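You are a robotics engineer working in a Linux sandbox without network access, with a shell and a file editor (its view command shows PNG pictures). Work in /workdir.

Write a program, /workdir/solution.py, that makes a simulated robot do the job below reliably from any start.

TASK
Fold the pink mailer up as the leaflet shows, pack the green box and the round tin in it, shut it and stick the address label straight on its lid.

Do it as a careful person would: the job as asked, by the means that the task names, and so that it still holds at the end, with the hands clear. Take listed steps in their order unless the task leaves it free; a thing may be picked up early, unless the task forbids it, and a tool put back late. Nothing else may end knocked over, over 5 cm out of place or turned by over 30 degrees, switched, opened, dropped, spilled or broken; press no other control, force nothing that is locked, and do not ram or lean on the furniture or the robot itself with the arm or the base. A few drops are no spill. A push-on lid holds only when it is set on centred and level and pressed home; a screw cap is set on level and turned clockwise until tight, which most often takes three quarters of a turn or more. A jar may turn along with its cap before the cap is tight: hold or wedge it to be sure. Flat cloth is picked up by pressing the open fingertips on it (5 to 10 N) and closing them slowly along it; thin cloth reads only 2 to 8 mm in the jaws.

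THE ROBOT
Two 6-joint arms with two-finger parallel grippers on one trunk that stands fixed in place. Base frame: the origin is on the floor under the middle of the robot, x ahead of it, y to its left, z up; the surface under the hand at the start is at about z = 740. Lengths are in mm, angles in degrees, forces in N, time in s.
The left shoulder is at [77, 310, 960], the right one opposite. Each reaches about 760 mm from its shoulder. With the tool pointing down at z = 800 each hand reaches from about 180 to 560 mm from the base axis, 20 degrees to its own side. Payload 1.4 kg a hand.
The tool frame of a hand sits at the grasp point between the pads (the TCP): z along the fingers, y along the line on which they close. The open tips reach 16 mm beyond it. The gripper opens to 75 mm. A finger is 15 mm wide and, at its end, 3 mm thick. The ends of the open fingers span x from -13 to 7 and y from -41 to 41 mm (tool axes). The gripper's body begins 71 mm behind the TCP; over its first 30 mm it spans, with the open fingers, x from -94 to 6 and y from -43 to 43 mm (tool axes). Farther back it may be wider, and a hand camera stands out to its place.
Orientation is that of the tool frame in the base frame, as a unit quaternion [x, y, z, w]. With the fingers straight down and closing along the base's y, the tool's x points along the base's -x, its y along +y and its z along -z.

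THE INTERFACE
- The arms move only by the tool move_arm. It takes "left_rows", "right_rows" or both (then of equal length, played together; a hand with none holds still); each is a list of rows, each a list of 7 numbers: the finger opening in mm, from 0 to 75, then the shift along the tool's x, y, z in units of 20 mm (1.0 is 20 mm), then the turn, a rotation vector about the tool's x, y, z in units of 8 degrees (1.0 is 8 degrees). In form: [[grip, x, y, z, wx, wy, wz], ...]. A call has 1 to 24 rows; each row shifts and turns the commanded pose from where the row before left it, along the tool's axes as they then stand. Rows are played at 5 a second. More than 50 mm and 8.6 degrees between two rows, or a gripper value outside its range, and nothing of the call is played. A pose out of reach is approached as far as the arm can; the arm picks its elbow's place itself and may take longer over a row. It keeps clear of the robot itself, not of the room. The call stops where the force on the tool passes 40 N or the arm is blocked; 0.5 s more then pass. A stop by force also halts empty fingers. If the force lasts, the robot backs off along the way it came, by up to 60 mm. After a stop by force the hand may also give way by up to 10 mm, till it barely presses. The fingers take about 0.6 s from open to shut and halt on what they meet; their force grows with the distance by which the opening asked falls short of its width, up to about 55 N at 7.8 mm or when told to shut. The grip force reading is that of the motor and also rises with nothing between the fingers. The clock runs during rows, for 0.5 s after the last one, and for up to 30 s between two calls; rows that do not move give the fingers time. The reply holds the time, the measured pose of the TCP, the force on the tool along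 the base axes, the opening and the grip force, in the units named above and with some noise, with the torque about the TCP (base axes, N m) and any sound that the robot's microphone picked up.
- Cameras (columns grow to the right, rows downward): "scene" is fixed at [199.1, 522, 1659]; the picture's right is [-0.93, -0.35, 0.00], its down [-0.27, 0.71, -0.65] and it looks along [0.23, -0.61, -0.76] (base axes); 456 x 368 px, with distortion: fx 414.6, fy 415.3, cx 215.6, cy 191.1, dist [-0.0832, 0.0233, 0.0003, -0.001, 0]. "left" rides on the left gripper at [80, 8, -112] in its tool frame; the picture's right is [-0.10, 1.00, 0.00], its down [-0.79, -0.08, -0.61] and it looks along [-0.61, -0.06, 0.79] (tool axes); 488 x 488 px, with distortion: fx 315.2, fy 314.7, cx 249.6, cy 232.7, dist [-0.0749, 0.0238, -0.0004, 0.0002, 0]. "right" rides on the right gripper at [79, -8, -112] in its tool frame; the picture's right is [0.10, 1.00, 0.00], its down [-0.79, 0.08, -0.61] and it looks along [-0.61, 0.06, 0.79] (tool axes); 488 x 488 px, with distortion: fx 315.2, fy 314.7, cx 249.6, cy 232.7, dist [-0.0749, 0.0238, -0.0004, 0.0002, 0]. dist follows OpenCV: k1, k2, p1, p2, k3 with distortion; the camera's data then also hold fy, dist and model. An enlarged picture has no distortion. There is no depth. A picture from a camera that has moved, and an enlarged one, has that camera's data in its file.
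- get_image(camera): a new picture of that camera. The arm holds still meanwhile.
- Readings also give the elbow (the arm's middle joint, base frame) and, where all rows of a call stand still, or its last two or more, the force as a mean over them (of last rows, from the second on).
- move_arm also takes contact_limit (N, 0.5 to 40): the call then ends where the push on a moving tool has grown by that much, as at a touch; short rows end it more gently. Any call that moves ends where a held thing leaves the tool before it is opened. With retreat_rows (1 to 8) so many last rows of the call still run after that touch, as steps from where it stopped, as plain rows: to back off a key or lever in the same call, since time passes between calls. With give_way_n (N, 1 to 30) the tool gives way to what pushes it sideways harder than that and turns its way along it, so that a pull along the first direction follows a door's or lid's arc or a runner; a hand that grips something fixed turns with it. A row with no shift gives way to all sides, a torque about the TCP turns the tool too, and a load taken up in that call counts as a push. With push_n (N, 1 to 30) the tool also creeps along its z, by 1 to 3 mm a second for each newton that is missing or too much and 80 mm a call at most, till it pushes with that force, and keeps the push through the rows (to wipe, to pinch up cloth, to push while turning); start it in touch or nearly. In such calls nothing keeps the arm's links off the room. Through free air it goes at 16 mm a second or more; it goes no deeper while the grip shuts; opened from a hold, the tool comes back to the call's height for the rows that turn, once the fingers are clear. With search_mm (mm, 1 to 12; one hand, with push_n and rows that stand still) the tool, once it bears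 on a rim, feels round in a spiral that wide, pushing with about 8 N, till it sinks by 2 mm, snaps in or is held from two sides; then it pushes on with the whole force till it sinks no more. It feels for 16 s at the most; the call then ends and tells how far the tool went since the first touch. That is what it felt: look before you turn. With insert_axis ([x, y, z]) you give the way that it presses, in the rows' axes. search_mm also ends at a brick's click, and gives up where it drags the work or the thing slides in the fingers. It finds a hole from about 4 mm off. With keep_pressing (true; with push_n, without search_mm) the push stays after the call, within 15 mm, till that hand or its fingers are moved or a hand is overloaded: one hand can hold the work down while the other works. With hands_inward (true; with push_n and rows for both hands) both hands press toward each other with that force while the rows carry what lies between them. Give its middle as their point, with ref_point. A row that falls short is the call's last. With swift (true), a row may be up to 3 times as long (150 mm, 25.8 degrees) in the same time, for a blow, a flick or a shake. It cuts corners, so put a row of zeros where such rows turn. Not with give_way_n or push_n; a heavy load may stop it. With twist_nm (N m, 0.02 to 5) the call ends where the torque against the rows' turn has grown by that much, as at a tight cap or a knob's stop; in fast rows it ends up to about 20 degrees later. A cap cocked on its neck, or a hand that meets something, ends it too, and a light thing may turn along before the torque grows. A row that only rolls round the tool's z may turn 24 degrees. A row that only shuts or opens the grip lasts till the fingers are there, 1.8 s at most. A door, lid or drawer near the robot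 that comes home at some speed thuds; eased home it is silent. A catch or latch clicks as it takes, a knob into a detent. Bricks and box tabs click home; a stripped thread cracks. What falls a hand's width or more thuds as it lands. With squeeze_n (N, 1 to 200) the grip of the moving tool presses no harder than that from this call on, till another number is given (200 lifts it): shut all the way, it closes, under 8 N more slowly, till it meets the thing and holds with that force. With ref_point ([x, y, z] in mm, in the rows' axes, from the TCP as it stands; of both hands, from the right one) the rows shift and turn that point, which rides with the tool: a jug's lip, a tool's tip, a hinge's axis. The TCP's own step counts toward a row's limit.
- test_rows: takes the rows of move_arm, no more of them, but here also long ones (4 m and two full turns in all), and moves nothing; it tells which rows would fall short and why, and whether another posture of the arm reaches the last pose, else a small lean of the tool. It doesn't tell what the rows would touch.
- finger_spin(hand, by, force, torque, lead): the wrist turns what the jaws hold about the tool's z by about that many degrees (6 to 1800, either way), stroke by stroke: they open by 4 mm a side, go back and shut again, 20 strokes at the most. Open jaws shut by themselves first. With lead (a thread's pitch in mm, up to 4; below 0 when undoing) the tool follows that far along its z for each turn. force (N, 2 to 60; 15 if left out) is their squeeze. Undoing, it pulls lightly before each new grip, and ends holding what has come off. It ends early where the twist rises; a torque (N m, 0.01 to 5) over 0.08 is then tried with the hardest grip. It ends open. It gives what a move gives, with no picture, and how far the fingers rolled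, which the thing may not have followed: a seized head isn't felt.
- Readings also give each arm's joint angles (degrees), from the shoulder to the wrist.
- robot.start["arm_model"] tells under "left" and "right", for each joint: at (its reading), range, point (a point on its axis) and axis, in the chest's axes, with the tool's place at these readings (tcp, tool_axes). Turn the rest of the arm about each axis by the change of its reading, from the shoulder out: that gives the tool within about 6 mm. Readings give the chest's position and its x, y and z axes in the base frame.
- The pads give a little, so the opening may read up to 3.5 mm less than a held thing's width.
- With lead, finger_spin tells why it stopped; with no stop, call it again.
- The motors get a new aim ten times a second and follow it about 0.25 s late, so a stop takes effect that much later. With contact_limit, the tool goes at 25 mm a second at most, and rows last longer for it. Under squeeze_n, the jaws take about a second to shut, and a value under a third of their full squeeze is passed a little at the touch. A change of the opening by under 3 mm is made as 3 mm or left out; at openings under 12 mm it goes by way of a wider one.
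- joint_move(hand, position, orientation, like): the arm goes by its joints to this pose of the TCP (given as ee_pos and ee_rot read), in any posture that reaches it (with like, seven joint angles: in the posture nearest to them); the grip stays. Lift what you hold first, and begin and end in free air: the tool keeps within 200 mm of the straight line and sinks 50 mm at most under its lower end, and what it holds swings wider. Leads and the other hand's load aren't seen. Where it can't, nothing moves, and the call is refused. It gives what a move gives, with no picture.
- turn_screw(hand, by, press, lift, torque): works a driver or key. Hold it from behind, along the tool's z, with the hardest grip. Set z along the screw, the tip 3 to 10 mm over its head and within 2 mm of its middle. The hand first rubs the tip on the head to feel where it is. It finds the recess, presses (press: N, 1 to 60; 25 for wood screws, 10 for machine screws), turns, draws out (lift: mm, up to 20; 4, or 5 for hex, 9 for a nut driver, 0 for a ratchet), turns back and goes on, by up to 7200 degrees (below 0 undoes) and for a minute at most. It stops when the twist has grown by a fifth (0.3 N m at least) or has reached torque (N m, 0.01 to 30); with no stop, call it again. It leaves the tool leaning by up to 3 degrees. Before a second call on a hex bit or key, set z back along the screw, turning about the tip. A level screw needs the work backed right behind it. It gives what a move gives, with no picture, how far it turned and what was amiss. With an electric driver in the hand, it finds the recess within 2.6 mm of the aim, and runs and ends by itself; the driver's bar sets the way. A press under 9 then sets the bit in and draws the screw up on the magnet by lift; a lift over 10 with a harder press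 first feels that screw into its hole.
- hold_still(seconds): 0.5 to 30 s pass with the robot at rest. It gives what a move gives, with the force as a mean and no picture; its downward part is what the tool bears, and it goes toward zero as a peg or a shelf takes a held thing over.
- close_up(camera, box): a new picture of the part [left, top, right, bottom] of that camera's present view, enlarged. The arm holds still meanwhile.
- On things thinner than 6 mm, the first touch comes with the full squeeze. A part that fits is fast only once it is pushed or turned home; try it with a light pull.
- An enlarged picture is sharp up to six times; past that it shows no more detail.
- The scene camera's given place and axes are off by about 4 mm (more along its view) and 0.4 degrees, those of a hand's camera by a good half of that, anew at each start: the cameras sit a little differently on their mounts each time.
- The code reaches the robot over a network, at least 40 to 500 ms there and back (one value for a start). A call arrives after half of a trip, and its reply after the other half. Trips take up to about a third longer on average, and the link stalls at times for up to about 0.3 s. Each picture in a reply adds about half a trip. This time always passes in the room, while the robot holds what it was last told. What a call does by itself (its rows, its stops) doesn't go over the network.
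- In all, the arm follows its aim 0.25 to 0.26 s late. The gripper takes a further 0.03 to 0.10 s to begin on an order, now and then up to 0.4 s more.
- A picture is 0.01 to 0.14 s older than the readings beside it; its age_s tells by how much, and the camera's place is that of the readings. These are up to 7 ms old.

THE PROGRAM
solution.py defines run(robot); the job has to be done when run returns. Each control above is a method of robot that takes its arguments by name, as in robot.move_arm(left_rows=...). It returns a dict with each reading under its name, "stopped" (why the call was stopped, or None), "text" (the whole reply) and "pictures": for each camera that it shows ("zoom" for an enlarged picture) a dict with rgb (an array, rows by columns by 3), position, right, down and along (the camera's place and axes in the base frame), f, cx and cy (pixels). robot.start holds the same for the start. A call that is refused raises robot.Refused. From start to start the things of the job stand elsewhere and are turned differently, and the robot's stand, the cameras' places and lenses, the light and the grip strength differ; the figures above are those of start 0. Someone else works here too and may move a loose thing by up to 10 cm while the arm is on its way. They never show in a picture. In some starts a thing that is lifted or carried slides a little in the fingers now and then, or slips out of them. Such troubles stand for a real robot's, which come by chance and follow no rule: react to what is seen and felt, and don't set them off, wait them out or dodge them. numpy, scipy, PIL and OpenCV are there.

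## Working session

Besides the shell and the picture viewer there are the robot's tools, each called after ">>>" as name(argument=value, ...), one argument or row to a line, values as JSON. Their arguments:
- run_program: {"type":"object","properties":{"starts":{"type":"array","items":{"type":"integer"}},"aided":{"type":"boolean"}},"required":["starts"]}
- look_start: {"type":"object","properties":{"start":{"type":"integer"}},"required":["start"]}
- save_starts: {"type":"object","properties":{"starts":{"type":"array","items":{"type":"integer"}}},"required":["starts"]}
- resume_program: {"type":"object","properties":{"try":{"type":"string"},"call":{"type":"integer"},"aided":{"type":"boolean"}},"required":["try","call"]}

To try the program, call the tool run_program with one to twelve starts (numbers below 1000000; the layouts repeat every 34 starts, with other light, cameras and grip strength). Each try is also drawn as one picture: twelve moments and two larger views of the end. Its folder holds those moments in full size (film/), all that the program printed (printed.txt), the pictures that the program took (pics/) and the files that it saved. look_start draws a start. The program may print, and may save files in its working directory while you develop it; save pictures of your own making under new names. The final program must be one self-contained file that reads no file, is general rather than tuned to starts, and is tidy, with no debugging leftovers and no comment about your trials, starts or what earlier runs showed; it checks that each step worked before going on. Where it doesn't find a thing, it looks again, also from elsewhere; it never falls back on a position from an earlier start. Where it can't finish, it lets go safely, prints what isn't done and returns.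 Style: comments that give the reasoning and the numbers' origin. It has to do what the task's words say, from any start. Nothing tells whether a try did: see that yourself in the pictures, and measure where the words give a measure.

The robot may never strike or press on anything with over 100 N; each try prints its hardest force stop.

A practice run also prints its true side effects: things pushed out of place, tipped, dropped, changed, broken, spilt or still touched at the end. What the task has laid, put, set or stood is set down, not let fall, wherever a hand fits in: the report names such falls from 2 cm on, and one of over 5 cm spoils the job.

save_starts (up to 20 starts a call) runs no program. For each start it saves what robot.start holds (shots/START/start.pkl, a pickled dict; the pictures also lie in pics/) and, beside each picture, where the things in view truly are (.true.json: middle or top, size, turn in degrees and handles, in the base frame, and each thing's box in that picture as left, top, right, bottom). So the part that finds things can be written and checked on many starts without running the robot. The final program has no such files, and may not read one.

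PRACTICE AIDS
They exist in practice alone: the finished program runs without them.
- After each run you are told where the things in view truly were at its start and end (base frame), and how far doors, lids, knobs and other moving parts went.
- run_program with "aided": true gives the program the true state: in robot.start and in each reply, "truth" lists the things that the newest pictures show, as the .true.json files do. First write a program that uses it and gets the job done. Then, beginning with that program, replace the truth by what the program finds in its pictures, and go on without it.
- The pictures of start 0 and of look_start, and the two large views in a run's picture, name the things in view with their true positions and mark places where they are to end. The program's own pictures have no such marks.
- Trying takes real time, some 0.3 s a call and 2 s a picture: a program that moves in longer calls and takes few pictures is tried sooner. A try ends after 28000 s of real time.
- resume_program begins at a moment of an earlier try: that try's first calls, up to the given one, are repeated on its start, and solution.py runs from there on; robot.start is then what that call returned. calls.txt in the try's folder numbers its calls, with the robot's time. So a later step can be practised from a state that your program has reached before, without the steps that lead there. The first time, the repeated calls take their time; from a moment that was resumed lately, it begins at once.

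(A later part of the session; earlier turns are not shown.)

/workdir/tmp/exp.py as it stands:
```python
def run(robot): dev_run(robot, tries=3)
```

View /workdir/tmp/s1.png

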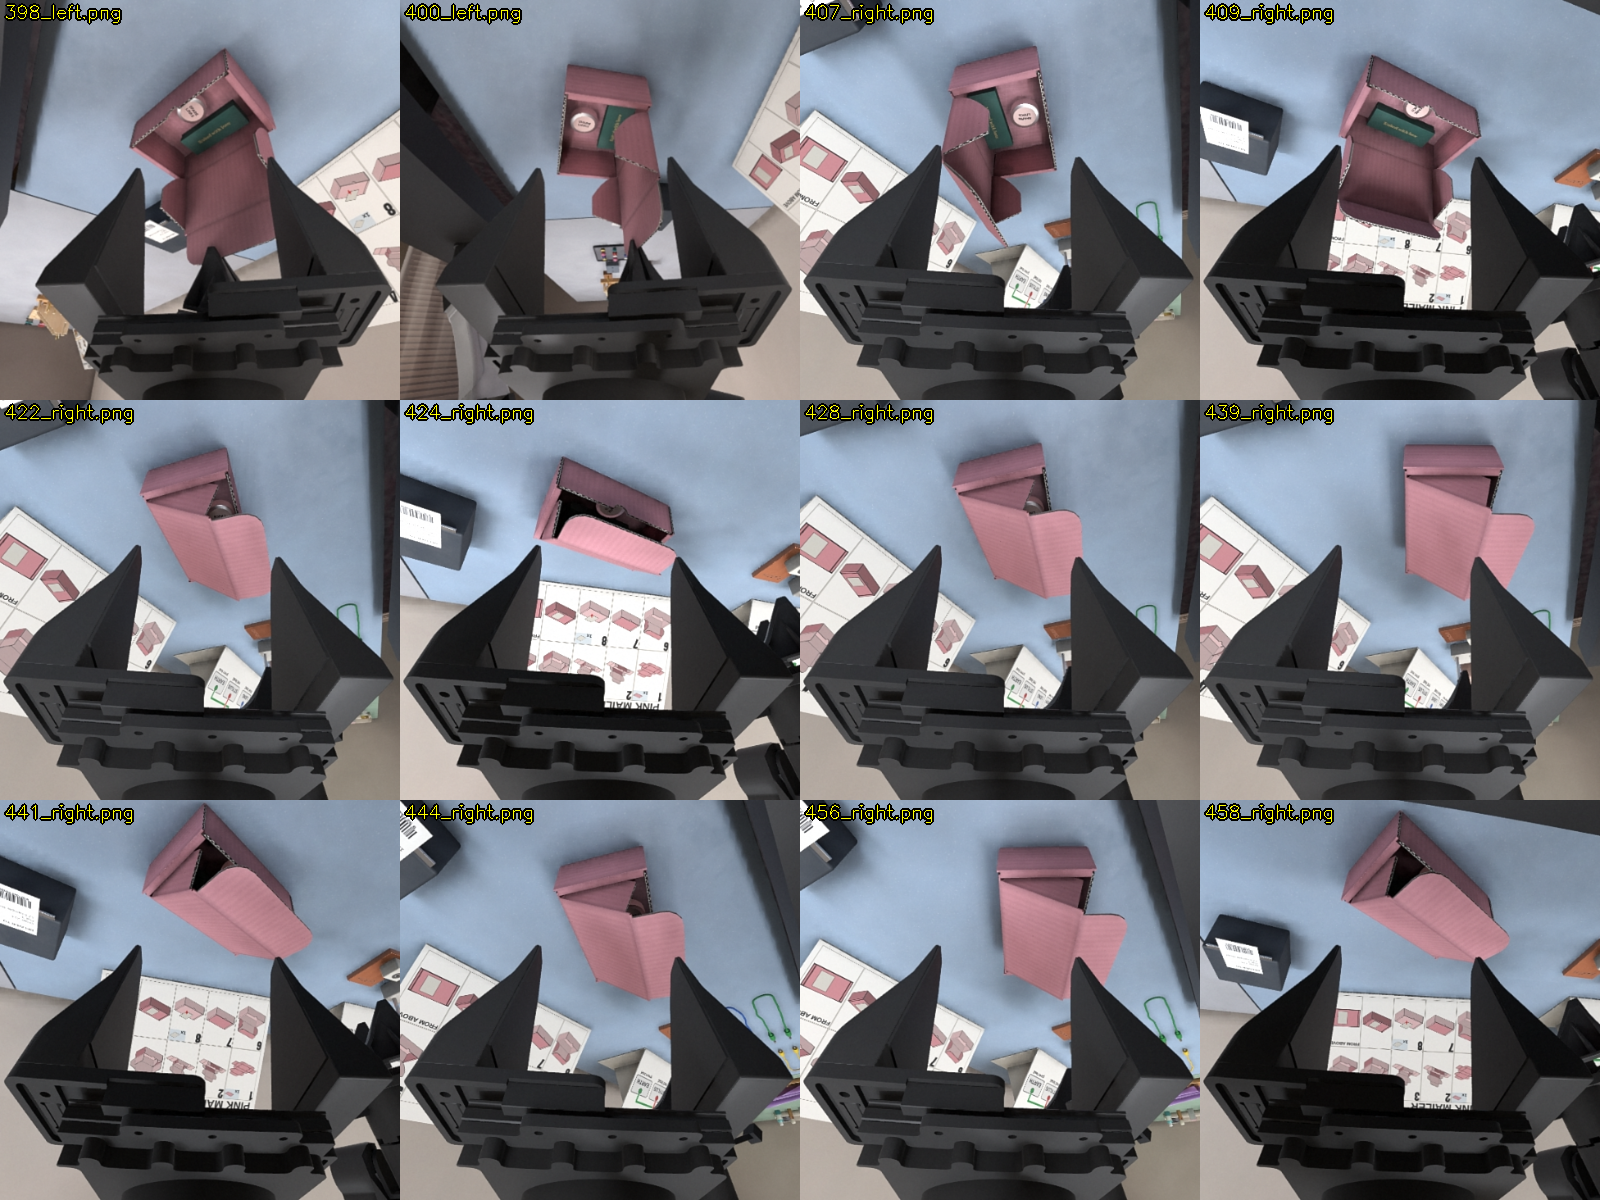

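```bash
cd /workdir && cat src/z_dev.py; cat mk.sh final.sh; cat src/tail.txt
```

```text
# ---------------------------------------------------------------- development aids
import pickle, os, sys, time, glob, traceback, json
np.set_printoptions(precision=1, suppress=True, linewidth=220)
_log = open('log.txt', 'w', buffering=1)
def log(*a): _log.write(' '.join(map(str, a)) + '\n')
NAMES = {'front':'front wall','back':'back wall','lid':'lid','tuck':'tuck flap'}
SHORT = {'front':'F','back':'B','lid':'lid','tuck':'tuck'}
for _s in SIDES:
    for _a,_b,_k in (('front ear','front ear','fe'),('back ear','back ear','be'),('outer','outer wall','o'),('top','wall top','t'),('inner','inner wall','i'),('wing','lid wing','w')):
        NAMES[f'{_s} {_a}'] = f'{_s} {_b}'; SHORT[f'{_s} {_a}'] = _s[0].upper()+_k
class Dev: fresh = set(); moved = 0; job = None; truth = {}; n = 0; gauge = None; t = 0; shots = 0
def true_place():
    m = Dev.truth.get('pink mailer')
    return None if m is None else gauged(vec(*m['centre'][:2], m['yaw'] + 90))
def gauged(p):
    if Dev.gauge is None: return p
    a, b = Dev.gauge; d = rz(b[2] - a[2])[:2, :2] @ (p[:2] - a[:2]) + b[:2]
    return vec(*d, p[2] + b[2] - a[2])
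def true_folds(): return {k: Dev.truth['pink mailer ' + n]['now'] for k, n in NAMES.items() if 'pink mailer ' + n in Dev.fresh}
def fold_line(f): return ' '.join(f'{SHORT[k]}={v:.0f}' for k, v in f.items() if k in SHORT and abs(v) > 0.6)
def truth_line():
    m = Dev.truth.get('pink mailer')
    return (f"{true_place()} tilt {m['tilt']} " if m else '') + fold_line(true_folds()) + ' ?' + ','.join(SHORT[k] for k in NAMES if k not in true_folds())
class Counting:
    def __init__(s, robot): s._r = robot; s.start = robot.start; s.Refused = robot.Refused
    def __getattr__(s, k):
        f = getattr(s._r, k)
        def g(**kw):
            try: r = f(**kw)
            except s.Refused as e: log('    ! refused', k, str(e)[:200]); raise
            Dev.n += 1; Dev.t = r.get('t', Dev.t)
            if 't' in r: Dev.moved = Dev.n
            if 't' in r and k not in ('get_image', 'close_up'): Dev.fresh = set()
            if r.get('truth') is not None and r.get('pictures'): Dev.truth.update({t['name']: t for t in r['truth']}); Dev.fresh = Dev.fresh | {t['name'] for t in r['truth']}
            if k in ('move_arm', 'joint_move', 'hold_still'):
                for line in r['text'].split('\n'):
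                    if not line.startswith(('t:', 'stops so far', 'left_', 'right_', 'left joints', 'right joints', 'chest')): log('    !', line[:230])
            return r
        return g
_play = Hands.play
def _logged_play(self, tracks, **options):
    out = _play(self, tracks, **options); m = Dev.job.mailer if Dev.job else None
    o, M = (m.origin, m.R) if m else (np.zeros(3), np.eye(3))
    where = [f.name for f in traceback.extract_stack()[:-1] if f.name not in ('play', 'move', '<module>', 'run', 'main', 'do', '<lambda>', 'go', 'reach', 'insist', 'face', 'dev_run')][-2:]
    for s, tr in tracks.items():
        p, Rr = self.pose(s); a = tr.way[-1]
        log(f"#{Dev.n} {self.reply['t']} {'/'.join(where)} {s[0].upper()}{len(tr.way)} at {M.T@(p-o)} d {M.T@(p-a.tip)} r {M.T@turn_of(Rr@a.R.T)} F {M.T@self.reply[s+'_contact_force']}{' w %.1f' % self.width(s) if a.grip < 74 else ''}{' g %.0f' % self.reply[s+'_grip_force'] if a.grip < 1 and self.width(s) > 1 else ''}", out[1] or '')
        LAGS.append((s, tr.aims[-1], self.joints(s), tr.aims[-1] - tr.aims[max(-2, -len(tr.aims))], norm(a.push), self.trim[s], self.slack[s], where[-1], Dev.n))
    return out
LAGS = []
Hands.play = _logged_play
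def scene_shot(j, tag='', half=190, centre=None):
    sc = Dev.scene; d = np.array([sc['right'], sc['down'], sc['along']]) @ ((j.mailer.at(20, 0, 50) if centre is None else centre) - sc['position'])
    x, y, w = sc['cx'] + sc['f']*d[0]/d[2], sc['cy'] + sc['f']*d[1]/d[2], sc['f']*half/d[2]
    r = j.hands.robot.close_up(camera='scene', box=[max(0,x-w), max(0,y-w*.8), min(455,x+w), min(367,y+w*.8)])
    cv2.imwrite(f'v{Dev.n:03d}{tag}.jpg', r['pictures']['zoom']['rgb'][..., ::-1]); log(f'#{Dev.n}   >> {tag}', truth_line())
def slim(view):
    d = dict(vars(view))
    for k in ('tint', 'pink', 'dark', 'border', 'votes', 'tree'): d.pop(k, None)
    return d
def begin(robot, cls):
    Dev.scene = {k: v for k, v in robot.start['pictures']['scene'].items() if k != 'rgb'}
    Dev.truth = {t['name']: t for t in robot.start.get('truth') or []}
    Dev.job = cls(Counting(robot)); return Dev.job

DRY = bool(os.environ.get('DRY'))
class Pk(pickle.Pickler):
    def persistent_id(s, o):
        if isinstance(o, type) and o.__module__ == Job.__module__: return o.__name__
        if isinstance(o, Counting): return 'robot'
        if isinstance(o, View): return ('view', slim(o))
def unpk(path, robot):
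    class U(pickle.Unpickler):
        def persistent_load(s, k):
            if not isinstance(k, tuple): return robot if k == 'robot' else globals()[k]
            d = k[1]; return View(dict(rgb=d['rgb'], position=d['eye'], right=d['R'][:, 0], down=d['R'][:, 1], along=d['R'][:, 2], f=d['focal'][0], fy=d['focal'][1], cx=d['middle'][0], cy=d['middle'][1], dist=d['dist']), d['robot'])
    return U(open(path, 'rb')).load()
def thing_truth(name):
    t = Dev.truth.get({'tin': 'round tin', 'label': 'address label'}.get(name, name))
    return None if t is None else vec(*gauged(vec(*t['centre'][:2], t['yaw'] + 90 * (name == 'label'))), t['centre'][2])
class DevJob(Job):
    cheat = True; extra = False
    def look(self, side, az=145):
        if DRY:
            self.face(side, self.mailer.at(20, 0, 30), az + SIGN[side] * self.mailer.yaw, 15, distance=400); M_[0] = self.mailer; return
        return super().look(side, az)
    def measure(self, views):
        prior = self.mailer; t0 = time.process_time()
        got = Job.measure(self, views); side = views[0].side; dt = time.process_time() - t0
        rec = dict(n=Dev.n, step=Dev.step, views=[slim(v) for v in views], prior=(prior.place, prior.folds), holds=dict(self.holds), worked=set(self.worked), locked=set(self.locked))
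        if Dev.aided:
            if len(true_folds()) < len(NAMES): self.hands.robot.get_image(camera='scene')
            tp, tf = true_place(), true_folds(); tp[2] = prior.yaw + wrap(tp[2] - prior.yaw, 180)
            rec['truth'] = tp, tf, Dev.truth['pink mailer']['tilt'], Dev.truth['pink mailer']['centre'][2]
            bad = {SHORT[k]: round(got.folds[k] - v) for k, v in tf.items() if abs(got.folds[k] - v) > 5}
            log(f'#{Dev.n} LOOK {side[0]} sup {got.support:.2f} err', np.round(got.place - tp), str(bad).replace("'", ''), 'moved', np.round(tp - prior.place), 'true', truth_line(), f'| {dt:.1f}s')
        else: log(f'#{Dev.n} LOOK {side[0]} sup {got.support:.2f} moved', np.round(got.place - prior.place), got.place, fold_line(got.folds), f'| {dt:.1f}s')
        rec['got'] = got.place, got.folds
        for v in rec['views']: v['rgb'] = cv2.imencode('.png', v['rgb'])[1]
        pickle.dump(rec, open(f'look{Dev.n:04d}.pkl', 'wb'))
        return got
    def astray(self, side): return not DRY and super().astray(side)
    def seat_tabs(self, side): return super().seat_tabs(side) or DRY
    def gone(self, block): return not DRY and super().gone(block)
    def inside(self, name):
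        if DRY: self.look('left', 100); return name not in self.bench.blocks
        out = super().inside(name); log('   INSIDE', name, out); return out
    def label_on_lid(self):
        if DRY: Dev.lab = getattr(Dev, 'lab', 0) + 1; return vec(0, 0, 0) if Dev.lab > 1 else None
        out = super().label_on_lid(); log('   LABEL', out); return out
    def peek(self, tag=''):
        if tag == 'held' and not DRY: pickle.dump(dict(view=slim(self.hands.view('right')), pose=self.hands.pose('right'), place=self.mailer.place), open('held.pkl', 'wb')); return
        if DRY or not Dev.aided: return
        if tag: return scene_shot(self, tag)
        im = self.hands.robot.get_image(camera='scene')['pictures']['scene']['rgb']; log(f'#{Dev.n}   >>', truth_line())
        sc = Dev.scene; d = np.array([sc['right'], sc['down'], sc['along']]) @ (self.mailer.at(20, 0, 70) - sc['position'])
        x, y = int(np.clip(sc['cx'] + sc['f']*d[0]/d[2], 95, 360)), int(np.clip(sc['cy'] + sc['f']*d[1]/d[2], 85, 282))
        cv2.imwrite(f'v{Dev.n:03d}.jpg', cv2.resize(np.asarray(im)[y-85:y+85, x-95:x+95, ::-1], None, fx=2.5, fy=2.5, interpolation=cv2.INTER_CUBIC))
    def find(self, name):
        if DRY:
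            b = self.bench.blocks[name]; self.face('right' if name == 'label' else 'left', b.centre, 170, 12, distance=330); return b
        b = super().find(name); log(f'#{Dev.n} FIND', name, b.centre, round(b.yaw, 1), round(b.misfit, 2), 'true', thing_truth(name)); return b
    def best_place(self, needs, skip=()):
        t0 = time.process_time(); p, c = super().best_place(needs, skip); log('   PLAN', self.mailer.place, '->', p, f'cost {c:.0f}', skip, f'{time.process_time()-t0:.1f}s'); return p, c
    def choose(self, options, first=None, **kw):
        side, place = super().choose(options, first, **kw); c = self.place_costs(place[None], options[side], ())[0]
        if c > 20: log('   CHOSE', Dev.k, side, place, f'cost {c:.0f}', ' '.join(f'{k}{s[0]}:{self.why(s, at.into(s, *level(place)))}' for k, (s, at) in enumerate(options[side]) if self.strain(s, at.into(s, *level(place))) > 8), 'rim %.0f' % min(self.bench.gap(self.outline(self.mailer.place + f * (place - self.mailer.place))) for f in (.3, .65, 1)))
        return side, place
    def why(self, s, at):
        arm = self.hands.arm[s]; q = arm.solve(at.tip, at.R); aims = q + np.outer([0, .5, 1], arm.lead(q, at.push, at.twist)); sp = arm_at(arm.real(q), at.grip)
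        g = {'J': arm.margin(aims).min() * 2, 'body': body_gap(arm.chain(aims)).min() + 5, 'field': self.bench.gap(sp, list(self.bench.blocks))} | {k[:4]: b.gap(sp) for k, b in self.bench.blocks.items()}
        return ','.join(f'{k}{v / 2 if k == "J" else v - 5 * (k == "body"):.0f}' for k, v in g.items() if v < 16)
    def best_slide(self, name, room):
        at, shift = super().best_slide(name, room); log('   SLIDE', name, at.tip, shift, at.R[:, 2] * 10); return at, shift
    def best_grip(self, name):
        out = super().best_grip(name); log('   GRIP', name, out[0].R[:, 2] * 10, out[1:]); return out
    def travel(self, side, goal):
        try: super().travel(side, goal)
        except Failed as e:
            q = self.hands.arm[side].solve(goal.tip, goal.R)
            log('   ! travel:', e, 'margin %.0f' % self.hands.arm[side].margin(q), 'gaps', self.gaps(side, q[None], [goal.grip])[0], 'from', self.gaps(side, self.hands.joints(side)[None], [self.hands.width(side)])[0]); raise
    def look_round(self):
        if not DRY:
            super().look_round()
            t = Dev.truth.get('pink mailer')
            if t: Dev.gauge = vec(*t['centre'][:2], t['yaw'] + 90), self.mailer.place
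            log('SURVEY', self.mailer.place, 'gauge', Dev.gauge, 'edge', self.bench.edge, {k: (b.centre, round(b.yaw)) for k, b in self.bench.blocks.items()}); return
        T = Dev.truth; self.mailer = M_[0]
        for a in self.hands.arm.values(): a.errors = a.errors * 0
        for s in SIDES: self.hands.anchor(s)
        x0 = max(self.mailer.points('rim')[:, 0].max() + 10, 550); C = Bench.CELLS
        self.bench = Bench(np.where((C[:, 0] > x0) & (C[:, 1] > -350) & (C[:, 1] < 40), 20 + 2.2 * (C[:, 0] - x0), 0), min(190, self.mailer.points('rim')[:, 0].min()))
        real = sorted(f for f in glob.glob('/workdir/runs/*/ck0.pkl') if int(f.split('start')[1].split('/')[0]) % 34 == int(sys.argv[1]) and f >= '/workdir/runs/097')
        if real:
            o = unpk(real[-1], None)[0]; self.bench = o.bench; M_[0] = self.mailer = o.mailer.folded({}); log('REAL', real[-1]); return
        for k in THINGS:
            t = thing_truth(k); self.bench.note(k, Block((*t[:2], TABLE + THINGS[k][1]), t[2], THINGS[k][0]))
def dev_run(robot, upto=None, cheat=True, extra=False, tries=2):
    resume = robot.start['t'] > 1; Job.TRIES = tries
    if resume:
        key = lambda r: vec(r['t'], *r['left_joint angles'], *r['right_joint angles'])
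        cks = [(norm(np.load(f) - key(robot.start)), -os.path.getmtime(f), f[:-4]) for f in glob.glob('/workdir/runs/*/ck*.npy')]
        d, _, path = min(cks); log('RESUME', path, round(d, 1))
        c = Counting(robot); j, d = unpk(path + '.pkl', c); Dev.job = j
        for k, v in d.items(): setattr(Dev, k, v)
        Dev.n = Dev.moved = d.get('moved', Dev.n - 1); j.mailer = j.mailer.folded({}); vars(j).setdefault("pressed", False)
        for a in ('worked', 'locked'): vars(j).setdefault(a, set())
        j.tried = 0; j.taken_at = None
        j.hands.short = 0
    else:
        j = begin(robot, DevJob); Dev.k = 0; Dev.step = 'survey'
    Dev.aided = robot.start.get('truth') is not None; j.cheat = cheat and Dev.aided; j.extra = extra
    try:
        if not resume: j.look_round()
        for k, step in enumerate(j.steps()):
            if k < Dev.k: continue
            Dev.k, Dev.step = k, step[0]
            if not DRY: Pk(open(f'ck{k}.pkl', 'wb')).dump((j, {a: getattr(Dev, a) for a in ('k', 'n', 'gauge', 'truth', 'scene', 't', 'step', 'moved')}))
            if not DRY: r = j.hands.reply; np.save(f'ck{k}.npy', vec(r['t'], *r['left_joint angles'], *r['right_joint angles']))
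            if k == upto: break
            log(f'#{Dev.n} {Dev.t} ===== ck{k} @{Dev.moved}', step[0]); j.insist(*step)
        log(f'#{Dev.n} {Dev.t} ===== END @{Dev.moved} cpu {time.process_time():.0f}')
    except Failed as e: log('===== FAILED', e); print('FAILED', e)
    except Exception: log(traceback.format_exc()); print(traceback.format_exc()[-300:])
    pickle.dump(LAGS, open('lags.pkl', 'wb'))
_print = print
def print(*a): log('   PRINT', *a); _print(*a)
M_ = [None]
def resumed(robot):
    key = lambda r: vec(r['t'], *r['left_joint angles'], *r['right_joint angles'])
    d, _, path = min((norm(np.load(f) - key(robot.start)), -os.path.getmtime(f), f[:-4]) for f in glob.glob('/workdir/runs/*/ck*.npy'))
    log('RESUME', path, round(d, 1)); j, d = unpk(path + '.pkl', Counting(robot)); Dev.job = j
    for k, v in d.items(): setattr(Dev, k, v)
    Dev.n = Dev.moved = d.get('moved', Dev.n - 1); Dev.aided = robot.start.get('truth') is not None; j.cheat = Dev.aided; j.hands.short = 0; j.tried = 0; j.taken_at = None
    return j
def tip_shot(j, side, finger=0, half=60, tag=''):
    g = j.hands.width(side) / 2 * finger; x, y = 249.6 + 315 * (g + 8 * (1 if side == 'right' else -1)) / 150, 232.7 - 315 * 0.1
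    if not hasattr(Dev, 'mount'): Dev.mount = {}
    if side not in Dev.mount: Dev.mount[side] = j.hands.view(side)
    v = Dev.mount[side]; v.eye, v.R = j.hands.arm[side].camera(j.hands.joints(side), v.mount); p, R = j.hands.pose(side)
    x, y = v.project(p + g * R[:, 1])
    r = j.hands.robot.close_up(camera=side, box=[max(0, x - half), max(0, y - half), min(487, x + half), min(487, y + half)])
    cv2.imwrite(f'v{Dev.n:03d}{tag}.jpg', r['pictures']['zoom']['rgb'][..., ::-1]); log(f'#{Dev.n}   >> {tag}', truth_line())
#!/bin/bash
# usage: mk.sh < experiment   : solution.py = src + dev aids + experiment
cd /workdir; cat > tmp/exp.py; cat src/[a-y]_*.py src/z_dev.py tmp/exp.py > solution.py; python3 -m py_compile solution.py
#!/bin/bash
cd /workdir; (cat src/head.txt; cat src/[a-y]_*.py | grep -v '^ *self\.peek('; cat src/tail.txt) > solution.py; python3 -m py_compile solution.py; grep -n "peek" solution.py; wc solution.py


def run(robot):
    job, what = Job(robot), "finding the mailer"
    try:
        job.look_round()
        for what, *step in job.steps():
            job.insist(what, *step)
    except Exception as why:  # whatever the reason, the hands must let go
        print(f"Not done: {what} ({why!r}), nor the steps after it.")
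        job.release()
    else:
        print(f"The mailer is packed and shut. Its label lies {abs(job.label_on_lid()[2]):.0f} degrees off straight.")
```

```bash
cd /workdir && cat src/e_hands.py
```

```text
# ---------------------------------------------------------------------------- moving

class At:
    """A point of a hand's way: the middle between the fingertips, the tool's axes, the opening, and
    the force (N) and torque (N mm) that the fingertips are to exert there."""

    def __init__(self, tip, R, grip, push=(0, 0, 0), twist=(0, 0, 0)):
        self.tip, self.R, self.grip = np.array(tip, float), R, grip
        self.push, self.twist = np.array(push, float), np.array(twist, float)

    def but(self, **changes):
        return At(**vars(self) | changes)

    def off(self, *shift, out=0.0, grip=None):
        """Without force, shifted, and drawn back along the fingers by `out`."""
        return At(self.tip + (shift or 0) - out * self.R[:, 2], self.R, self.grip if grip is None else grip)

    def into(self, side, origin, yaw):
        """A point of a left hand's way in a thing's own axes, as this hand's in the base frame."""
        mirror = np.diag([1, SIGN[side], 1])
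        M = rz(yaw) @ mirror
        return At(origin + M @ self.tip, M @ self.R @ mirror, self.grip, M @ self.push, SIGN[side] * M @ self.twist)

    def towards(self, goal, share):
        a, b = vars(self), vars(goal)
        return At(R=self.R @ turn(share * turn_of(self.R.T @ goal.R)), **{k: a[k] + share * (b[k] - a[k]) for k in a if k != "R"})


def stack(way, name):
    return np.array([getattr(at, name) for at in way], float)


class Track:
    """One row for each way point, with the joint angles to command there."""

    def __init__(self, arm, way, rests=None):
        if rests is None:
            rests = arm.nearest(arm.solve(stack(way, "tip"), stack(way, "R")), stack(way, "tip"))
        self.way, self.aims = way, arm.allowed(rests + arm.lead(rests, stack(way, "push"), stack(way, "twist")))


class Hands:
    """Moves both hands and takes their pictures, in true (calibrated) coordinates."""

    FRICTION = vec(0.12, 0.38, 0.35, 0.25, 0.2, 0.17)  # degrees by which each joint trails when it moves

    def __init__(self, robot):
        self.robot, self.reply, self.heard, self.short = robot, robot.start, "", 0
        self.arm = {side: Arm(robot.start, side) for side in SIDES}
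        self.goal = {side: At(*self.pose(side), self.width(side)) for side in SIDES}
        # The last command is the wished joint angles, plus friction's lag on the side `slack` (-1 to 1)
        # to which each joint last moved, plus a trim for what the joints are found to be off besides.
        self.aim, self.wish, self.slack, self.trim = ({side: np.zeros(6) for side in SIDES} for _ in range(4))
        self.adrift = set()
        for side in SIDES:
            self.anchor(side)

    def joints(self, side):
        return np.array(self.reply[side + "_joint angles"])[Arm.USED]

    def pose(self, side, q=None):
        p, R = self.arm[side].real(self.joints(side) if q is None else q)[:2]
        return p + TIP * R[:, 2], R

    def width(self, side):
        return float(self.reply[side + "_width"])

    def spheres(self, side):
        return arm_at(self.arm[side].real(self.joints(side)), self.width(side))

    def halted(self, side):
        """After a stop the command is the pose that was measured then, a few millimetres from this one."""
        self.aim[side] = self.wish[side] = self.joints(side)
        self.goal[side] = At(*self.pose(side), self.goal[side].grip)
        self.adrift.add(side)

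    def anchor(self, side):
        """Rows are steps from the last command. In free air, a joint move makes that known exactly."""
        self.halted(side)
        p, R = self.arm[side].chain(self.aim[side])[:2]
        with suppress(self.robot.Refused):
            self.reply = self.robot.joint_move(hand=side, position=p.tolist(), like=np.insert(self.aim[side], 2, 0).tolist(),
                                               orientation=Rotation.from_matrix(R).as_quat().tolist())
            self.adrift.remove(side)

    def commands(self, side, wishes):
        slacks = []
        for step in np.diff(np.vstack([self.wish[side], wishes]), axis=0):
            self.slack[side] = (self.slack[side] + step / 0.15).clip(-1, 1)
            slacks.append(self.slack[side])
        return self.arm[side].allowed(wishes + self.trim[side] + self.FRICTION * slacks)

    def retrim(self, side):
        """For a hand that has come to rest in free air: the next move makes up for what it is off."""
        miss = self.wish[side] - self.joints(side)
        self.trim[side] = (self.trim[side] + 0.5 * miss * (np.abs(self.slack[side]) == 1)).clip(-1.5, 1.5)
        self.wish[side] = self.joints(side)

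    def track(self, side, way, speed):
        """Straight lines through the way points. A newton moves the command by up to 7 mm, so a
        change of force is spread over several rows too."""
        rows, here = [], self.goal[side]
        for goal in way:
            n = int(np.ceil(max(norm(goal.tip - here.tip) / (0.2 * speed), norm(turn_of(here.R.T @ goal.R)) / 7,
                                norm(goal.push - here.push) / 2.5, 1) - 1e-3))
            rows += [here.towards(goal, (k + 1) / n) for k in range(n)]
            here = goal
        return Track(self.arm[side], rows)

    def play(self, tracks, **options):
        """Plays tracks for one hand or both together. Gives the number of rows that are left when
        the robot stops early, and why it did. A row that falls a little short ends only its call."""
        first, length = 0, max(len(track.way) for track in tracks.values())
        while first < length:
            rows, aims, numbers = {}, {}, np.arange(first, min(first + 24, length))
            for side, track in tracks.items():
                k = numbers.clip(0, len(track.way) - 1)
                aims[side] = np.vstack([self.aim[side], self.commands(side, track.aims[k])])
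                p, R = self.arm[side].chain(aims[side])[:2]
                back = inverse(R[:-1])
                rows[side + "_rows"] = np.c_[stack(track.way, "grip")[k].clip(0, 75), apply(back, np.diff(p, axis=0)) / 20,
                                             turn_of(back @ R[1:]) / 8]
            steps = np.vstack(list(rows.values()))
            if norm(steps[:, 1:4]).max() > 2.45 or norm(steps[:, 4:]).max() > 1.06:
                options = options | {"swift": True}
            try:
                self.reply = self.robot.move_arm(**{name: r.tolist() for name, r in rows.items()}, **options)
            except self.robot.Refused as why:
                return length - first, str(why)
            text = self.reply["text"]
            self.heard += "".join(re.findall(r"heard:.*", text))
            stop, short = re.search(r"stopped in row (\d+).*", text), re.search(r"out of reach.*?row (\d+).*short by ([\d.]+).*", text)
            played = min(int((stop or short)[1]), len(numbers)) if stop or short else len(numbers)
            first += played
            for side, track in tracks.items():
                k, (before, last) = min(first, len(track.way)) - 1, aims[side][played - 1:played + 1]
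                self.aim[side], self.wish[side], self.goal[side] = last, track.aims[k], track.way[k]
                if f"{side} hand out of reach" in text and short:  # the command stays where the arm could get to
                    step = 20 * norm(rows[side + "_rows"][played - 1, 1:4])
                    self.aim[side] = last + (before - last) * min(float(short[2]) / max(step, 1), 1)
                    self.adrift.add(side)
            if stop or self.reply["stopped"] and not short:
                for side in SIDES:
                    self.halted(side)
                return length - first + 1, stop[0] if stop else self.reply["stopped"]
            before, self.short = self.short, float(short[2]) if short else 0
            if self.short > max(before + 3, 25):
                return length - first, short[0]
        return 0, None

    def wait(self, seconds):
        self.reply = self.robot.hold_still(seconds=seconds)

    def view(self, camera):
        """A new picture; a hand's camera gets its calibrated place."""
        view = View(self.robot.get_image(camera=camera)["pictures"][camera], np.vstack([self.spheres(side) for side in SIDES]))
        if camera in SIDES:
            view.side, view.joints = camera, self.joints(camera)
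            p, R = self.arm[camera].chain(view.joints)[:2]
            view.mount = R.T @ (view.eye - p), R.T @ view.R
            view.eye, view.R = self.arm[camera].camera(view.joints, view.mount)
        return view
```

```bash
cd /workdir && cat src/i_worker.py src/j_planner.py
```

```text
# ---------------------------------------------------------------------------- getting about

def mirrored(side, az, pitch=0.0, lean=0.0):
    """held() for the left hand, or its mirror image for the right."""
    return held(SIGN[side] * az, pitch, SIGN[side] * lean)


def shortfall(value, wanted):
    return np.maximum(wanted - value, 0)


class Worker:
    """The hands, with what is known of the mailer and the bench, and safe ways to move them."""

    def __init__(self, robot):
        self.hands, self.mailer = Hands(robot), None
        self.bench = Bench(np.full(len(Bench.CELLS), 90.0))
        self.load = {side: np.zeros((0, 4)) for side in SIDES}  # spheres of what a hand holds, in its axes

    def gaps(self, side, q, grip):
        """An arm's gaps to the table, the stand, the other arm, the bench's things and the mailer."""
        chain = self.hands.arm[side].real(q)
        spheres = np.concatenate([arm_at(chain, grip), carried(self.load[side], *chain[:2])], 1)
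        return np.stack([(spheres[..., 2] - spheres[..., 3]).min(1) - TABLE,
                         body_gap(self.hands.arm[side].chain(q)),
                         sphere_gap(spheres, self.hands.spheres(OTHER[side])) - 10,
                         self.bench.gap(spheres),
                         self.mailer.gap(spheres) if self.mailer else np.full(len(q), 99)], 1)

    def play(self, tracks, **options):
        """Plays tracks to their end. Card that springs out of the jaws stops a call like a thing that is
        lost; then both hands take their ways up again, and the pictures tell later what came of it.
        A hand that is stopped while it presses hard on purpose goes on more gently."""
        hands = self.hands
        for _ in range(4):
            ways = {side: tracks[side].way if side in tracks else [hands.goal[side]] for side in SIDES}
            left, why = hands.play(tracks, **options)
            if not why:
                for side in tracks:
                    if not hands.goal[side].push.any() and not hands.short and self.gaps(side, hands.joints(side)[None], [hands.width(side)]).min() > 3:
                        hands.retrim(side)
                return
            if re.search("blocked|force", why) and any(norm(stack(track.way, "push")).max() > 12 for track in tracks.values()):
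                ways |= {side: [at.but(push=0.75 * at.push, twist=0.75 * at.twist) for at in ways[side]] for side in tracks}
            elif "left the tool" not in why:
                break
            done = max(len(track.way) for track in tracks.values()) - left
            tracks = {side: hands.track(side, way[min(done, len(way) - 1):], 200) for side, way in ways.items()}
        raise Failed(why)

    def go(self, side, way, speed=120, **options):
        self.play({side: self.hands.track(side, way, speed)}, **options)

    def haul(self, side, at, speed, within):
        """Goes to a point against friction. What the soft arm falls short by is added to its aim."""
        lead = np.zeros(3)
        for _ in range(4):
            self.go(side, [at.but(tip=at.tip + lead)], speed)
            miss = (at.tip - self.hands.pose(side)[0]) * [1, 1, 0]
            if norm(miss) < within:
                break
            lead += miss * min(1, 15 / norm(miss))

    def travel(self, side, goal):
        """Takes a hand through free air, by its joints: directly, or by a detour if that is clearer."""
        hands, arm, start = self.hands, self.hands.arm[side], self.hands.goal[side]
        best = None
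        for x, y, z in ((0, 0, 0), (0, 0, 50), (0, 60, 40), (0, 0, 120), (0, 130, 70), (50, 60, 100), (-60, 60, 110),
                        (0, 70, 190), (0, 200, 140), (60, 0, 200), (-100, 0, 80), (-120, 60, 150), (-150, 160, 120)):
            detour = [start.off(x, SIGN[side] * y, z), goal.off(x, SIGN[side] * y, z)]
            for vias in ([detour[:1], detour[1:], detour] if z else [[]]):
                way = [start] + vias + [goal]
                corners = arm.solve(stack(way, "tip"), stack(way, "R"))
                if vias and arm.margin(corners[1:-1]).min() < 2:
                    continue
                # A row takes at most 45 mm, or 11 degrees of a joint.
                steps = np.maximum(norm(np.diff(stack(way, "tip"), axis=0)) / 45, np.abs(np.diff(corners, axis=0)).max(1) / 11)
                marks = np.r_[0, np.cumsum(np.ceil(steps + 1e-3))]
                rows = np.arange(marks[-1] + 1)
                q = np.stack([np.interp(rows, marks, joint) for joint in corners.T], 1)
                grip = np.interp(rows, [0, marks[-1]], [start.grip, goal.grip])
                # 25 mm all round, but near its ends no more than they have.
                gaps = self.gaps(side, q, grip)
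                wanted = np.minimum(np.minimum(gaps[0] + 5 * rows[:, None], gaps[-1] + 5 * rows[::-1, None]) - 3, 25)
                lack = shortfall(gaps, wanted).max()
                if best is None or len(rows) + 1.5 * lack < best[0]:
                    best = len(rows) + 1.5 * lack, lack, q[1:], grip[1:], shortfall(gaps, np.minimum(wanted, 0)).max()
            if best[1] < 4:
                break
        _, _, q, grip, clash = best
        if clash > 5 or arm.margin(q[-1]) < -8:
            raise Failed(f"the {side} hand has no free way to {np.round(goal.tip)}")
        p, R = arm.real(q)[:2]
        self.play({side: Track(arm, [At(*pose) for pose in zip(p + TIP * R[..., 2], R, grip)][:-1] + [goal.off()], q)})
        if side in hands.adrift:
            hands.anchor(side)

    def face(self, side, target, az, pitch, lean=0, distance=340):
        """Takes a hand to a free pose, as near to this one as may be, from which its camera sees the
        target. The gripper fills the picture's lower part, so the aim is 24 degrees off the tool's axis."""
        k = grid([0, -20, 20], [1, 0.6, 0.2], [1, 0.85, 1.2], [0, -60, 60], [0, 60, 120])
        R = mirrored(side, az + k[:, 0], pitch * k[:, 1], lean * k[:, 1])
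        tips = target + np.c_[k[:, 3], SIGN[side] * k[:, 4], 0 * k[:, 4]]
        tips -= apply(R, vec(80, 0, -112 - TIP) + np.outer(distance * k[:, 2], [-0.41, 0, 0.91]))
        q = self.hands.arm[side].solve(tips, R)
        cost = np.abs(k - k[0]) @ [0.15, 10, 15, 0.06, 0.06] + 3 * shortfall(self.hands.arm[side].margin(q), 8)
        near = cost.argsort()[:60]
        lack = shortfall(self.gaps(side, q[near], np.full(len(near), 75.0)), 25).sum(1)
        best = near[(cost[near] + 2 * lack).argmin()]
        with suppress(Failed):  # the view from where the hand gets to may still serve
            self.travel(side, At(tips[best], R[best], 75))

    def park(self, side):
        self.travel(side, At((270, 390 * SIGN[side], TABLE + 220), mirrored(side, 180, 8), 75))

    def find_blank(self):
        """Looks for the flat blank all over the bench with both hands' cameras, if need be from
        several places. Gives the sights that show it."""
        places = grid(np.arange(170, 500, 22), np.arange(-220, 240, 22), np.arange(-56, 57, 8))
        for x, y, az in ((300, 210, 105), (240, 230, 135), (370, 230, 95), (300, 330, 95)):
            for side in sorted(SIDES, key=lambda side: SIGN[side] * self.hands.goal[side].tip[1]):
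                self.travel(side, At((x, SIGN[side] * y, TABLE + 230), mirrored(side, az, 10), 75))
            views = [self.hands.view(side) for side in SIDES]
            for view in views:
                self.mailer = search([view], Mailer((0, 0, TABLE), np.eye(3)), places)
                if self.sight(view)[1].support > 0.7:
                    return [self.sight(view) for view in views]
        raise Failed("the flat mailer is nowhere to be seen")

    def sight(self, view):
        """A hand's view with the flat blank fitted to it, free in all six ways."""
        guess = search([view], self.mailer, around(self.mailer.place, 40, 8, 6, 3))
        return view, fit([view], guess, free=(25, 25, 25, 5, 5, 5), gates=(20, 16, 12, 9, 6, 4, 3, 2, 1.5))

    def settle(self, sights):
        """Calibrates the arms with these sights, and fits the blank to each of them anew."""
        place = calibrate(self.hands.arm, [s for s in sights if s[1].support > 0.6], self.mailer.place)
        self.mailer = self.mailer.placed(*place)
        for k, (view, _) in enumerate(sights):
            view.eye, view.R = self.hands.arm[view.side].camera(view.joints, view.mount)
            sights[k] = view, fit([view], self.mailer, free=(25, 25, 25, 5, 5, 5))
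        for side in SIDES:
            self.hands.goal[side] = At(*self.hands.pose(side), self.hands.goal[side].grip)

    def learn_arms(self):
        """The hands lie degrees off from where the motors read them. The flat blank is a pattern of known
        size, so views of it from postures like those of the work tell the joints' errors. Gives the views."""
        hands, sights = self.hands, self.find_blank()
        self.settle(sights)
        self.bench = Bench(90 + 2 * ((Bench.CELLS - self.mailer.at(270, 0, 0)) @ self.mailer.R[:, 0]).clip(0))

        for side in SIDES:
            self.park(OTHER[side])
            for pose in ((90, 32, -28), (100, 3, -35), (60, 12, 5), (90, 32, 35), (100, 0, 45), (135, 10, 15),
                         (180, 8, 30), (185, 22, 0), (180, 12, -42)):
                self.face(side, self.mailer.at(45, 0, 0), *pose)
                sights.append(self.sight(hands.view(side)))
            self.settle(sights)
        self.park("right")
        for side in SIDES:
            self.face(side, self.mailer.at(30, 60 * SIGN[side], 0), 115, 18, distance=380)
        sights += [self.sight(hands.view(side)) for side in SIDES]
        for _ in range(2):  # the second round starts from better fits
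            self.settle(sights)
        return [view for view, _ in sights]


# ---------------------------------------------------------------------------- choosing places

LOOSE = ("green box", "tin")


def level(places):
    """Origins on the table and yaws of places (x, y, yaw)."""
    return np.concatenate([places[..., :2], np.full(places.shape[:-1] + (1,), TABLE)], -1), places[..., 2]


def balls(points, radius):
    return np.concatenate([points, np.full(points.shape[:-1] + (1,), radius)], -1)


class Planner(Worker):
    """Finds where the work can be done. Costs are squares of what is missing of a margin: 100 means
    that a joint is at its stop, or that the arm touches something."""

    def strain(self, side, at, skip=()):
        """The cost of a way point, or of a stack of them."""
        arm = self.hands.arm[side]
        q = arm.solve(at.tip, at.R, rounds=1)
        aims = q + np.multiply.outer([0, 0.5, 1] if at.push.any() else [0], arm.lead(q, at.push, at.twist))
        return (shortfall(arm.margin(aims).min(0), 10) ** 2
                + shortfall(body_gap(arm.chain(aims)).min(0), 15) ** 2 / 4
                + shortfall(self.bench.gap(arm_at(arm.real(q), at.grip), skip), 20) ** 2 / 4)

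    def brushing(self, side, at):
        """The cost of the arm's coming near the mailer, which even a light touch would push or tip."""
        arm = self.hands.arm[side]
        return shortfall(self.mailer.gap(arm_at(arm.real(arm.solve(at.tip, at.R, rounds=1)), at.grip)), 12) ** 2

    def cost_here(self, needs, skip=()):
        return sum(self.strain(side, at.into(side, self.mailer.origin, self.mailer.yaw), skip) for side, at in needs)

    def outline(self, places):
        """Points of the mailer's rim if it stood at these places."""
        origins, yaws = level(places)
        rim = (self.mailer.points("rim")[::4] - self.mailer.origin) @ self.mailer.R
        return balls(rim @ inverse(rz(yaws)) + origins[..., None, :], 0)

    def place_costs(self, places, needs, skip):
        """`needs` lists (hand, way point) for the work to come."""
        here, (origins, yaws) = self.mailer.place, level(places)
        cost = sum(self.strain(side, at.into(side, origins, yaws), skip) for side, at in needs)
        # On its way the mailer comes no nearer to anything than it is now, or than 12 mm.
        wanted = min(self.bench.gap(self.outline(here), skip), 12)
        for share, gap in ((0.3, wanted), (0.65, wanted), (1, 12)):
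            cost += shortfall(self.bench.gap(self.outline(here + share * (places - here)), skip), gap) ** 2 / 2
        # The base must have the table under it.
        cost += shortfall(places[:, 0] - 54 * cosd(yaws) - 88 * np.abs(sind(yaws)), self.bench.edge + 5) ** 2 / 4
        # The flat blank and the shut mailer can only be dragged, which hardly turns them.
        cost += (10 if self.mailer.folds["back"] < 30 or self.mailer.folds["lid"] > 80 else 0.1) * np.abs(yaws - here[2])
        return cost + 0.04 * norm(places[:, :2] - here[:2]) + (yaws / 12) ** 2

    def best_place(self, needs, skip=()):
        """The place for the mailer and its cost; it stays where it is unless a move gains something."""
        here = self.mailer.place
        staying = self.place_costs(here[None], needs, skip)[0]
        if staying < 15:
            return here, staying
        coarse = grid(np.arange(260, 440, 30), np.arange(-150, 226, 37.5), np.r_[-24:25:12, here[2]])
        found = [(staying - 12, 0, here)]
        for place in coarse[self.place_costs(coarse, needs, skip).argsort()[:3]]:
            for reach, swing in ((20, 8), (8, 3), (4, 2)):
                places = around(place, reach, reach, swing, swing)
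                costs = self.place_costs(places, needs, skip)
                place = places[costs.argmin()]
            found.append((costs.min(), len(found), place))
        cost, moved, place = min(found)
        return place, cost if moved else staying

    def room(self, place, needs):
        """Spheres that fill what the mailer and the hands take up for this work."""
        here = self.mailer.place
        hands = [at.into(side, *level(place)) for side, at in needs]
        return np.vstack([self.outline(here + share * (place - here)) for share in (0.3, 0.65, 1)]
                         + [hand_at(at.tip - TIP * at.R[:, 2], at.R, at.grip) for at in hands])

    def best_slide(self, name, room):
        """How the left hand best slides a loose thing to where it is in easy reach and out of `room`:
        its fingertips' pose on top of the thing, and the shift."""
        block, shoulder = self.bench.blocks[name], self.hands.arm["left"].points[0]
        top = block.at(0, 0, block.size[2] / 2 - 2)
        shifts = np.c_[grid(np.arange(240, 560, 25), np.arange(100, 520, 25)), np.full(13 * 17, top[2])] - top
        body = balls(block.centre + np.outer([-0.5, 0, 0.5], rz(block.yaw)[:, 0]) * (block.size[0] - block.size[1]), 24)
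        out = norm((top + shifts - shoulder)[:, :2])  # the hand's camera sees the table from 240 mm out
        cost = 0.03 * norm(shifts) + (out - out.clip(240, 440)) ** 2 / 25
        cost += shortfall(top[0] + shifts[:, 0], self.bench.edge + 70) ** 2 / 4
        for share in np.linspace(0.2, 1, 5):
            moved = body + balls(share * shifts, 0)[:, None]
            for gap, now in ((self.bench.gap(moved, [name]), self.bench.gap(body, [name])), (self.mailer.gap(moved), self.mailer.gap(body))):
                cost += shortfall(gap, 25 if share == 1 else min(now, 10)) ** 2 / 2
        cost += shortfall(sphere_gap(moved, room), 45) ** 2 / 8
        shifts, cost = shifts[cost.argsort()[:40]], np.sort(cost)[:40]
        best = None
        for az, pitch in grid([75, 110, 145, 180, 215], [5, 22, 40, 55]):
            at = At(top, held(az, pitch), 22, (0, 0, -5))
            way = at.but(tip=top + np.multiply.outer([0, 0.25, 0.5, 0.75, 1], shifts), R=np.tile(at.R, (5, len(shifts), 1, 1)))
            total = cost + (self.strain("left", way, [name]) + self.brushing("left", way)).max(0) + self.brushing("left", at.off(0, 0, 40))
            if best is None or total.min() < best[0]:
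                best = total.min(), at, shifts[total.argmin()]
        return best[1:]

    def best_grip(self, name):
        """The left hand's best pose for gripping a loose thing, its pitch, and its cost."""
        block = self.bench.blocks[name]
        bearings, pitches = ((block.yaw + vec(0, 180), [0, 10, 20, 30]) if name == "green box" else (np.arange(60, 271, 15), [20]))
        ways = grid(bearings, pitches)
        at = At(np.tile([*block.centre[:2], TABLE + 4], (len(ways), 1)), held(*ways.T), 66)
        cost = 0.2 * ways[:, 1] + sum(self.strain("left", each, [name]) + self.brushing("left", each) for each in (at, at.but(tip=at.tip + 70 * UP)))
        k = cost.argmin()
        return At(at.tip[k], at.R[k], at.grip), ways[k, 1], cost[k]
```

```bash
cd /workdir && echo "def run(robot): dev_run(robot, upto=0)" | ./mk.sh
```

```text
(no output)
```

>>> run_program(
  starts=[413],
  aided=true,
)

```text
start 413: the program ran to its end; ended at 56 s after 57 calls; force stops 0; side effects: none; picture: runs/111_start413/film.png
truly, at the start (base frame, mm): pink mailer middle [338.0, -79.0, 741.0], turned -88.0 degrees; green box middle [502.0, 187.0, 749.0], turned -137.0 degrees; pink mailer inside top [342.0, -79.0, 743.0], turned -88.0 degrees; round tin middle [325.0, 218.0, 748.0], turned -100.0 degrees; address label middle [443.0, -295.0, 815.0], turned -103.0 degrees; pink mailer right outer wall middle [342.0, -197.0, 741.0], turned to -0.0 degrees (shut 90.0, open 0.0); pink mailer right wall top middle [343.0, -229.0, 741.0], turned to 0.0 degrees (shut 90.0, open 0.0); pink mailer right back ear middle [423.0, -185.0, 741.0], turned to 0.0 degrees (shut 90.0, open 0.0); pink mailer right inner wall middle [344.0, -261.0, 741.0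], turned to 0.0 degrees (shut 90.0, open 0.0); pink mailer right front ear middle [260.0, -191.0, 741.0], turned to -0.0 degrees (shut 90.0, open 0.0); pink mailer back wall middle [421.0, -76.0, 741.0], turned to -0.0 degrees (shut 90.0, open 0.0); pink mailer left inner wall middle [331.0, 102.0, 741.0], turned to 0.0 degrees (shut 90.0, open 0.0); label feeder middle [485.0, -305.0, 777.0], turned -103.0 degrees; pink mailer front wall middle [255.0, -82.0, 741.0], turned to 0.0 degrees (shut 90.0, open 0.0); pink mailer left wall top middle [332.0, 70.0, 741.0], turned to 0.0 degrees (shut 90.0, open 0.0); pink mailer right lid wing middle [506.0, -171.0, 741.0], turned to 0.0 degrees (shut 90.0, open 0.0)
truly, at the end (base frame, mm): pink mailer middle [338.0, -79.0, 741.0], turned -88.0 degrees; green box middle [502.0, 187.0, 749.0], turned -137.0 degrees; pink mailer inside top [342.0, -79.0, 743.0], turned -88.0 degrees; round tin middle [325.0, 218.0, 748.0], turned -100.0 degrees; address label middle [443.0, -295.0, 815.0], turned -103.0 degrees; earth block middle [430.0, 358.0, 760.0], turned -90.0 degrees; pink mailer right inner wall middle [344.0, -261.0, 741.0], turned to 0.0 degrees (shut 90.0, open 0.0); label feeder middle [485.0, -305.0, 777.0], turned -103.0 degrees; blue lead middle [315.0, 428.0, 743.0]; pink mailer right wall top middle [343.0, -229.0, 741.0], turned to 0.0 degrees (shut 90.0, open 0.0); stylus stand middle [430.0, 460.0, 797.0], turned -90.0 degrees; pink mailer right outer wall middle [342.0, -197.0, 741.0], turned to -0.0 degrees (shut 90.0, open 0.0); green lead middle [235.0, 428.0, 743.0]; pink mailer right front ear middle [260.0, -191.0, 741.0], turned to -0.0 degrees (shut 90.0, open 0.0); pink mailer right back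 ear middle [423.0, -185.0, 741.0], turned to 0.0 degrees (shut 90.0, open 0.0); pink mailer left inner wall middle [331.0, 102.0, 741.0], turned to 0.0 degrees (shut 90.0, open 0.0)
truly, parts that move: pink mailer right outer wall turns from 90 (shut) to 0 (open) degrees: -0 at the start, -0 to -0 on the way, -0 at the end; pink mailer right wall top turns from 90 (shut) to 0 (open) degrees: 0 at the start, 0 to 0 on the way, 0 at the end; pink mailer right back ear turns from 90 (shut) to 0 (open) degrees: 0 at the start, 0 to 0 on the way, 0 at the end; pink mailer right inner wall turns from 90 (shut) to 0 (open) degrees: 0 at the start, 0 to 0 on the way, 0 at the end; pink mailer right front ear turns from 90 (shut) to 0 (open) degrees: -0 at the start, -0 to -0 on the way, -0 at the end; pink mailer back wall turns from 90 (shut) to 0 (open) degrees: -0 at the start, -0 to -0 on the way, -0 at the end; pink mailer left inner wall turns from 90 (shut) to 0 (open) degrees: 0 at the start, 0 to 0 on the way, 0 at the end; pink mailer front wall turns from 90 (shut) to 0 (open) degrees: 0 at the start, 0 to 0 on the way, 0 at the end
```

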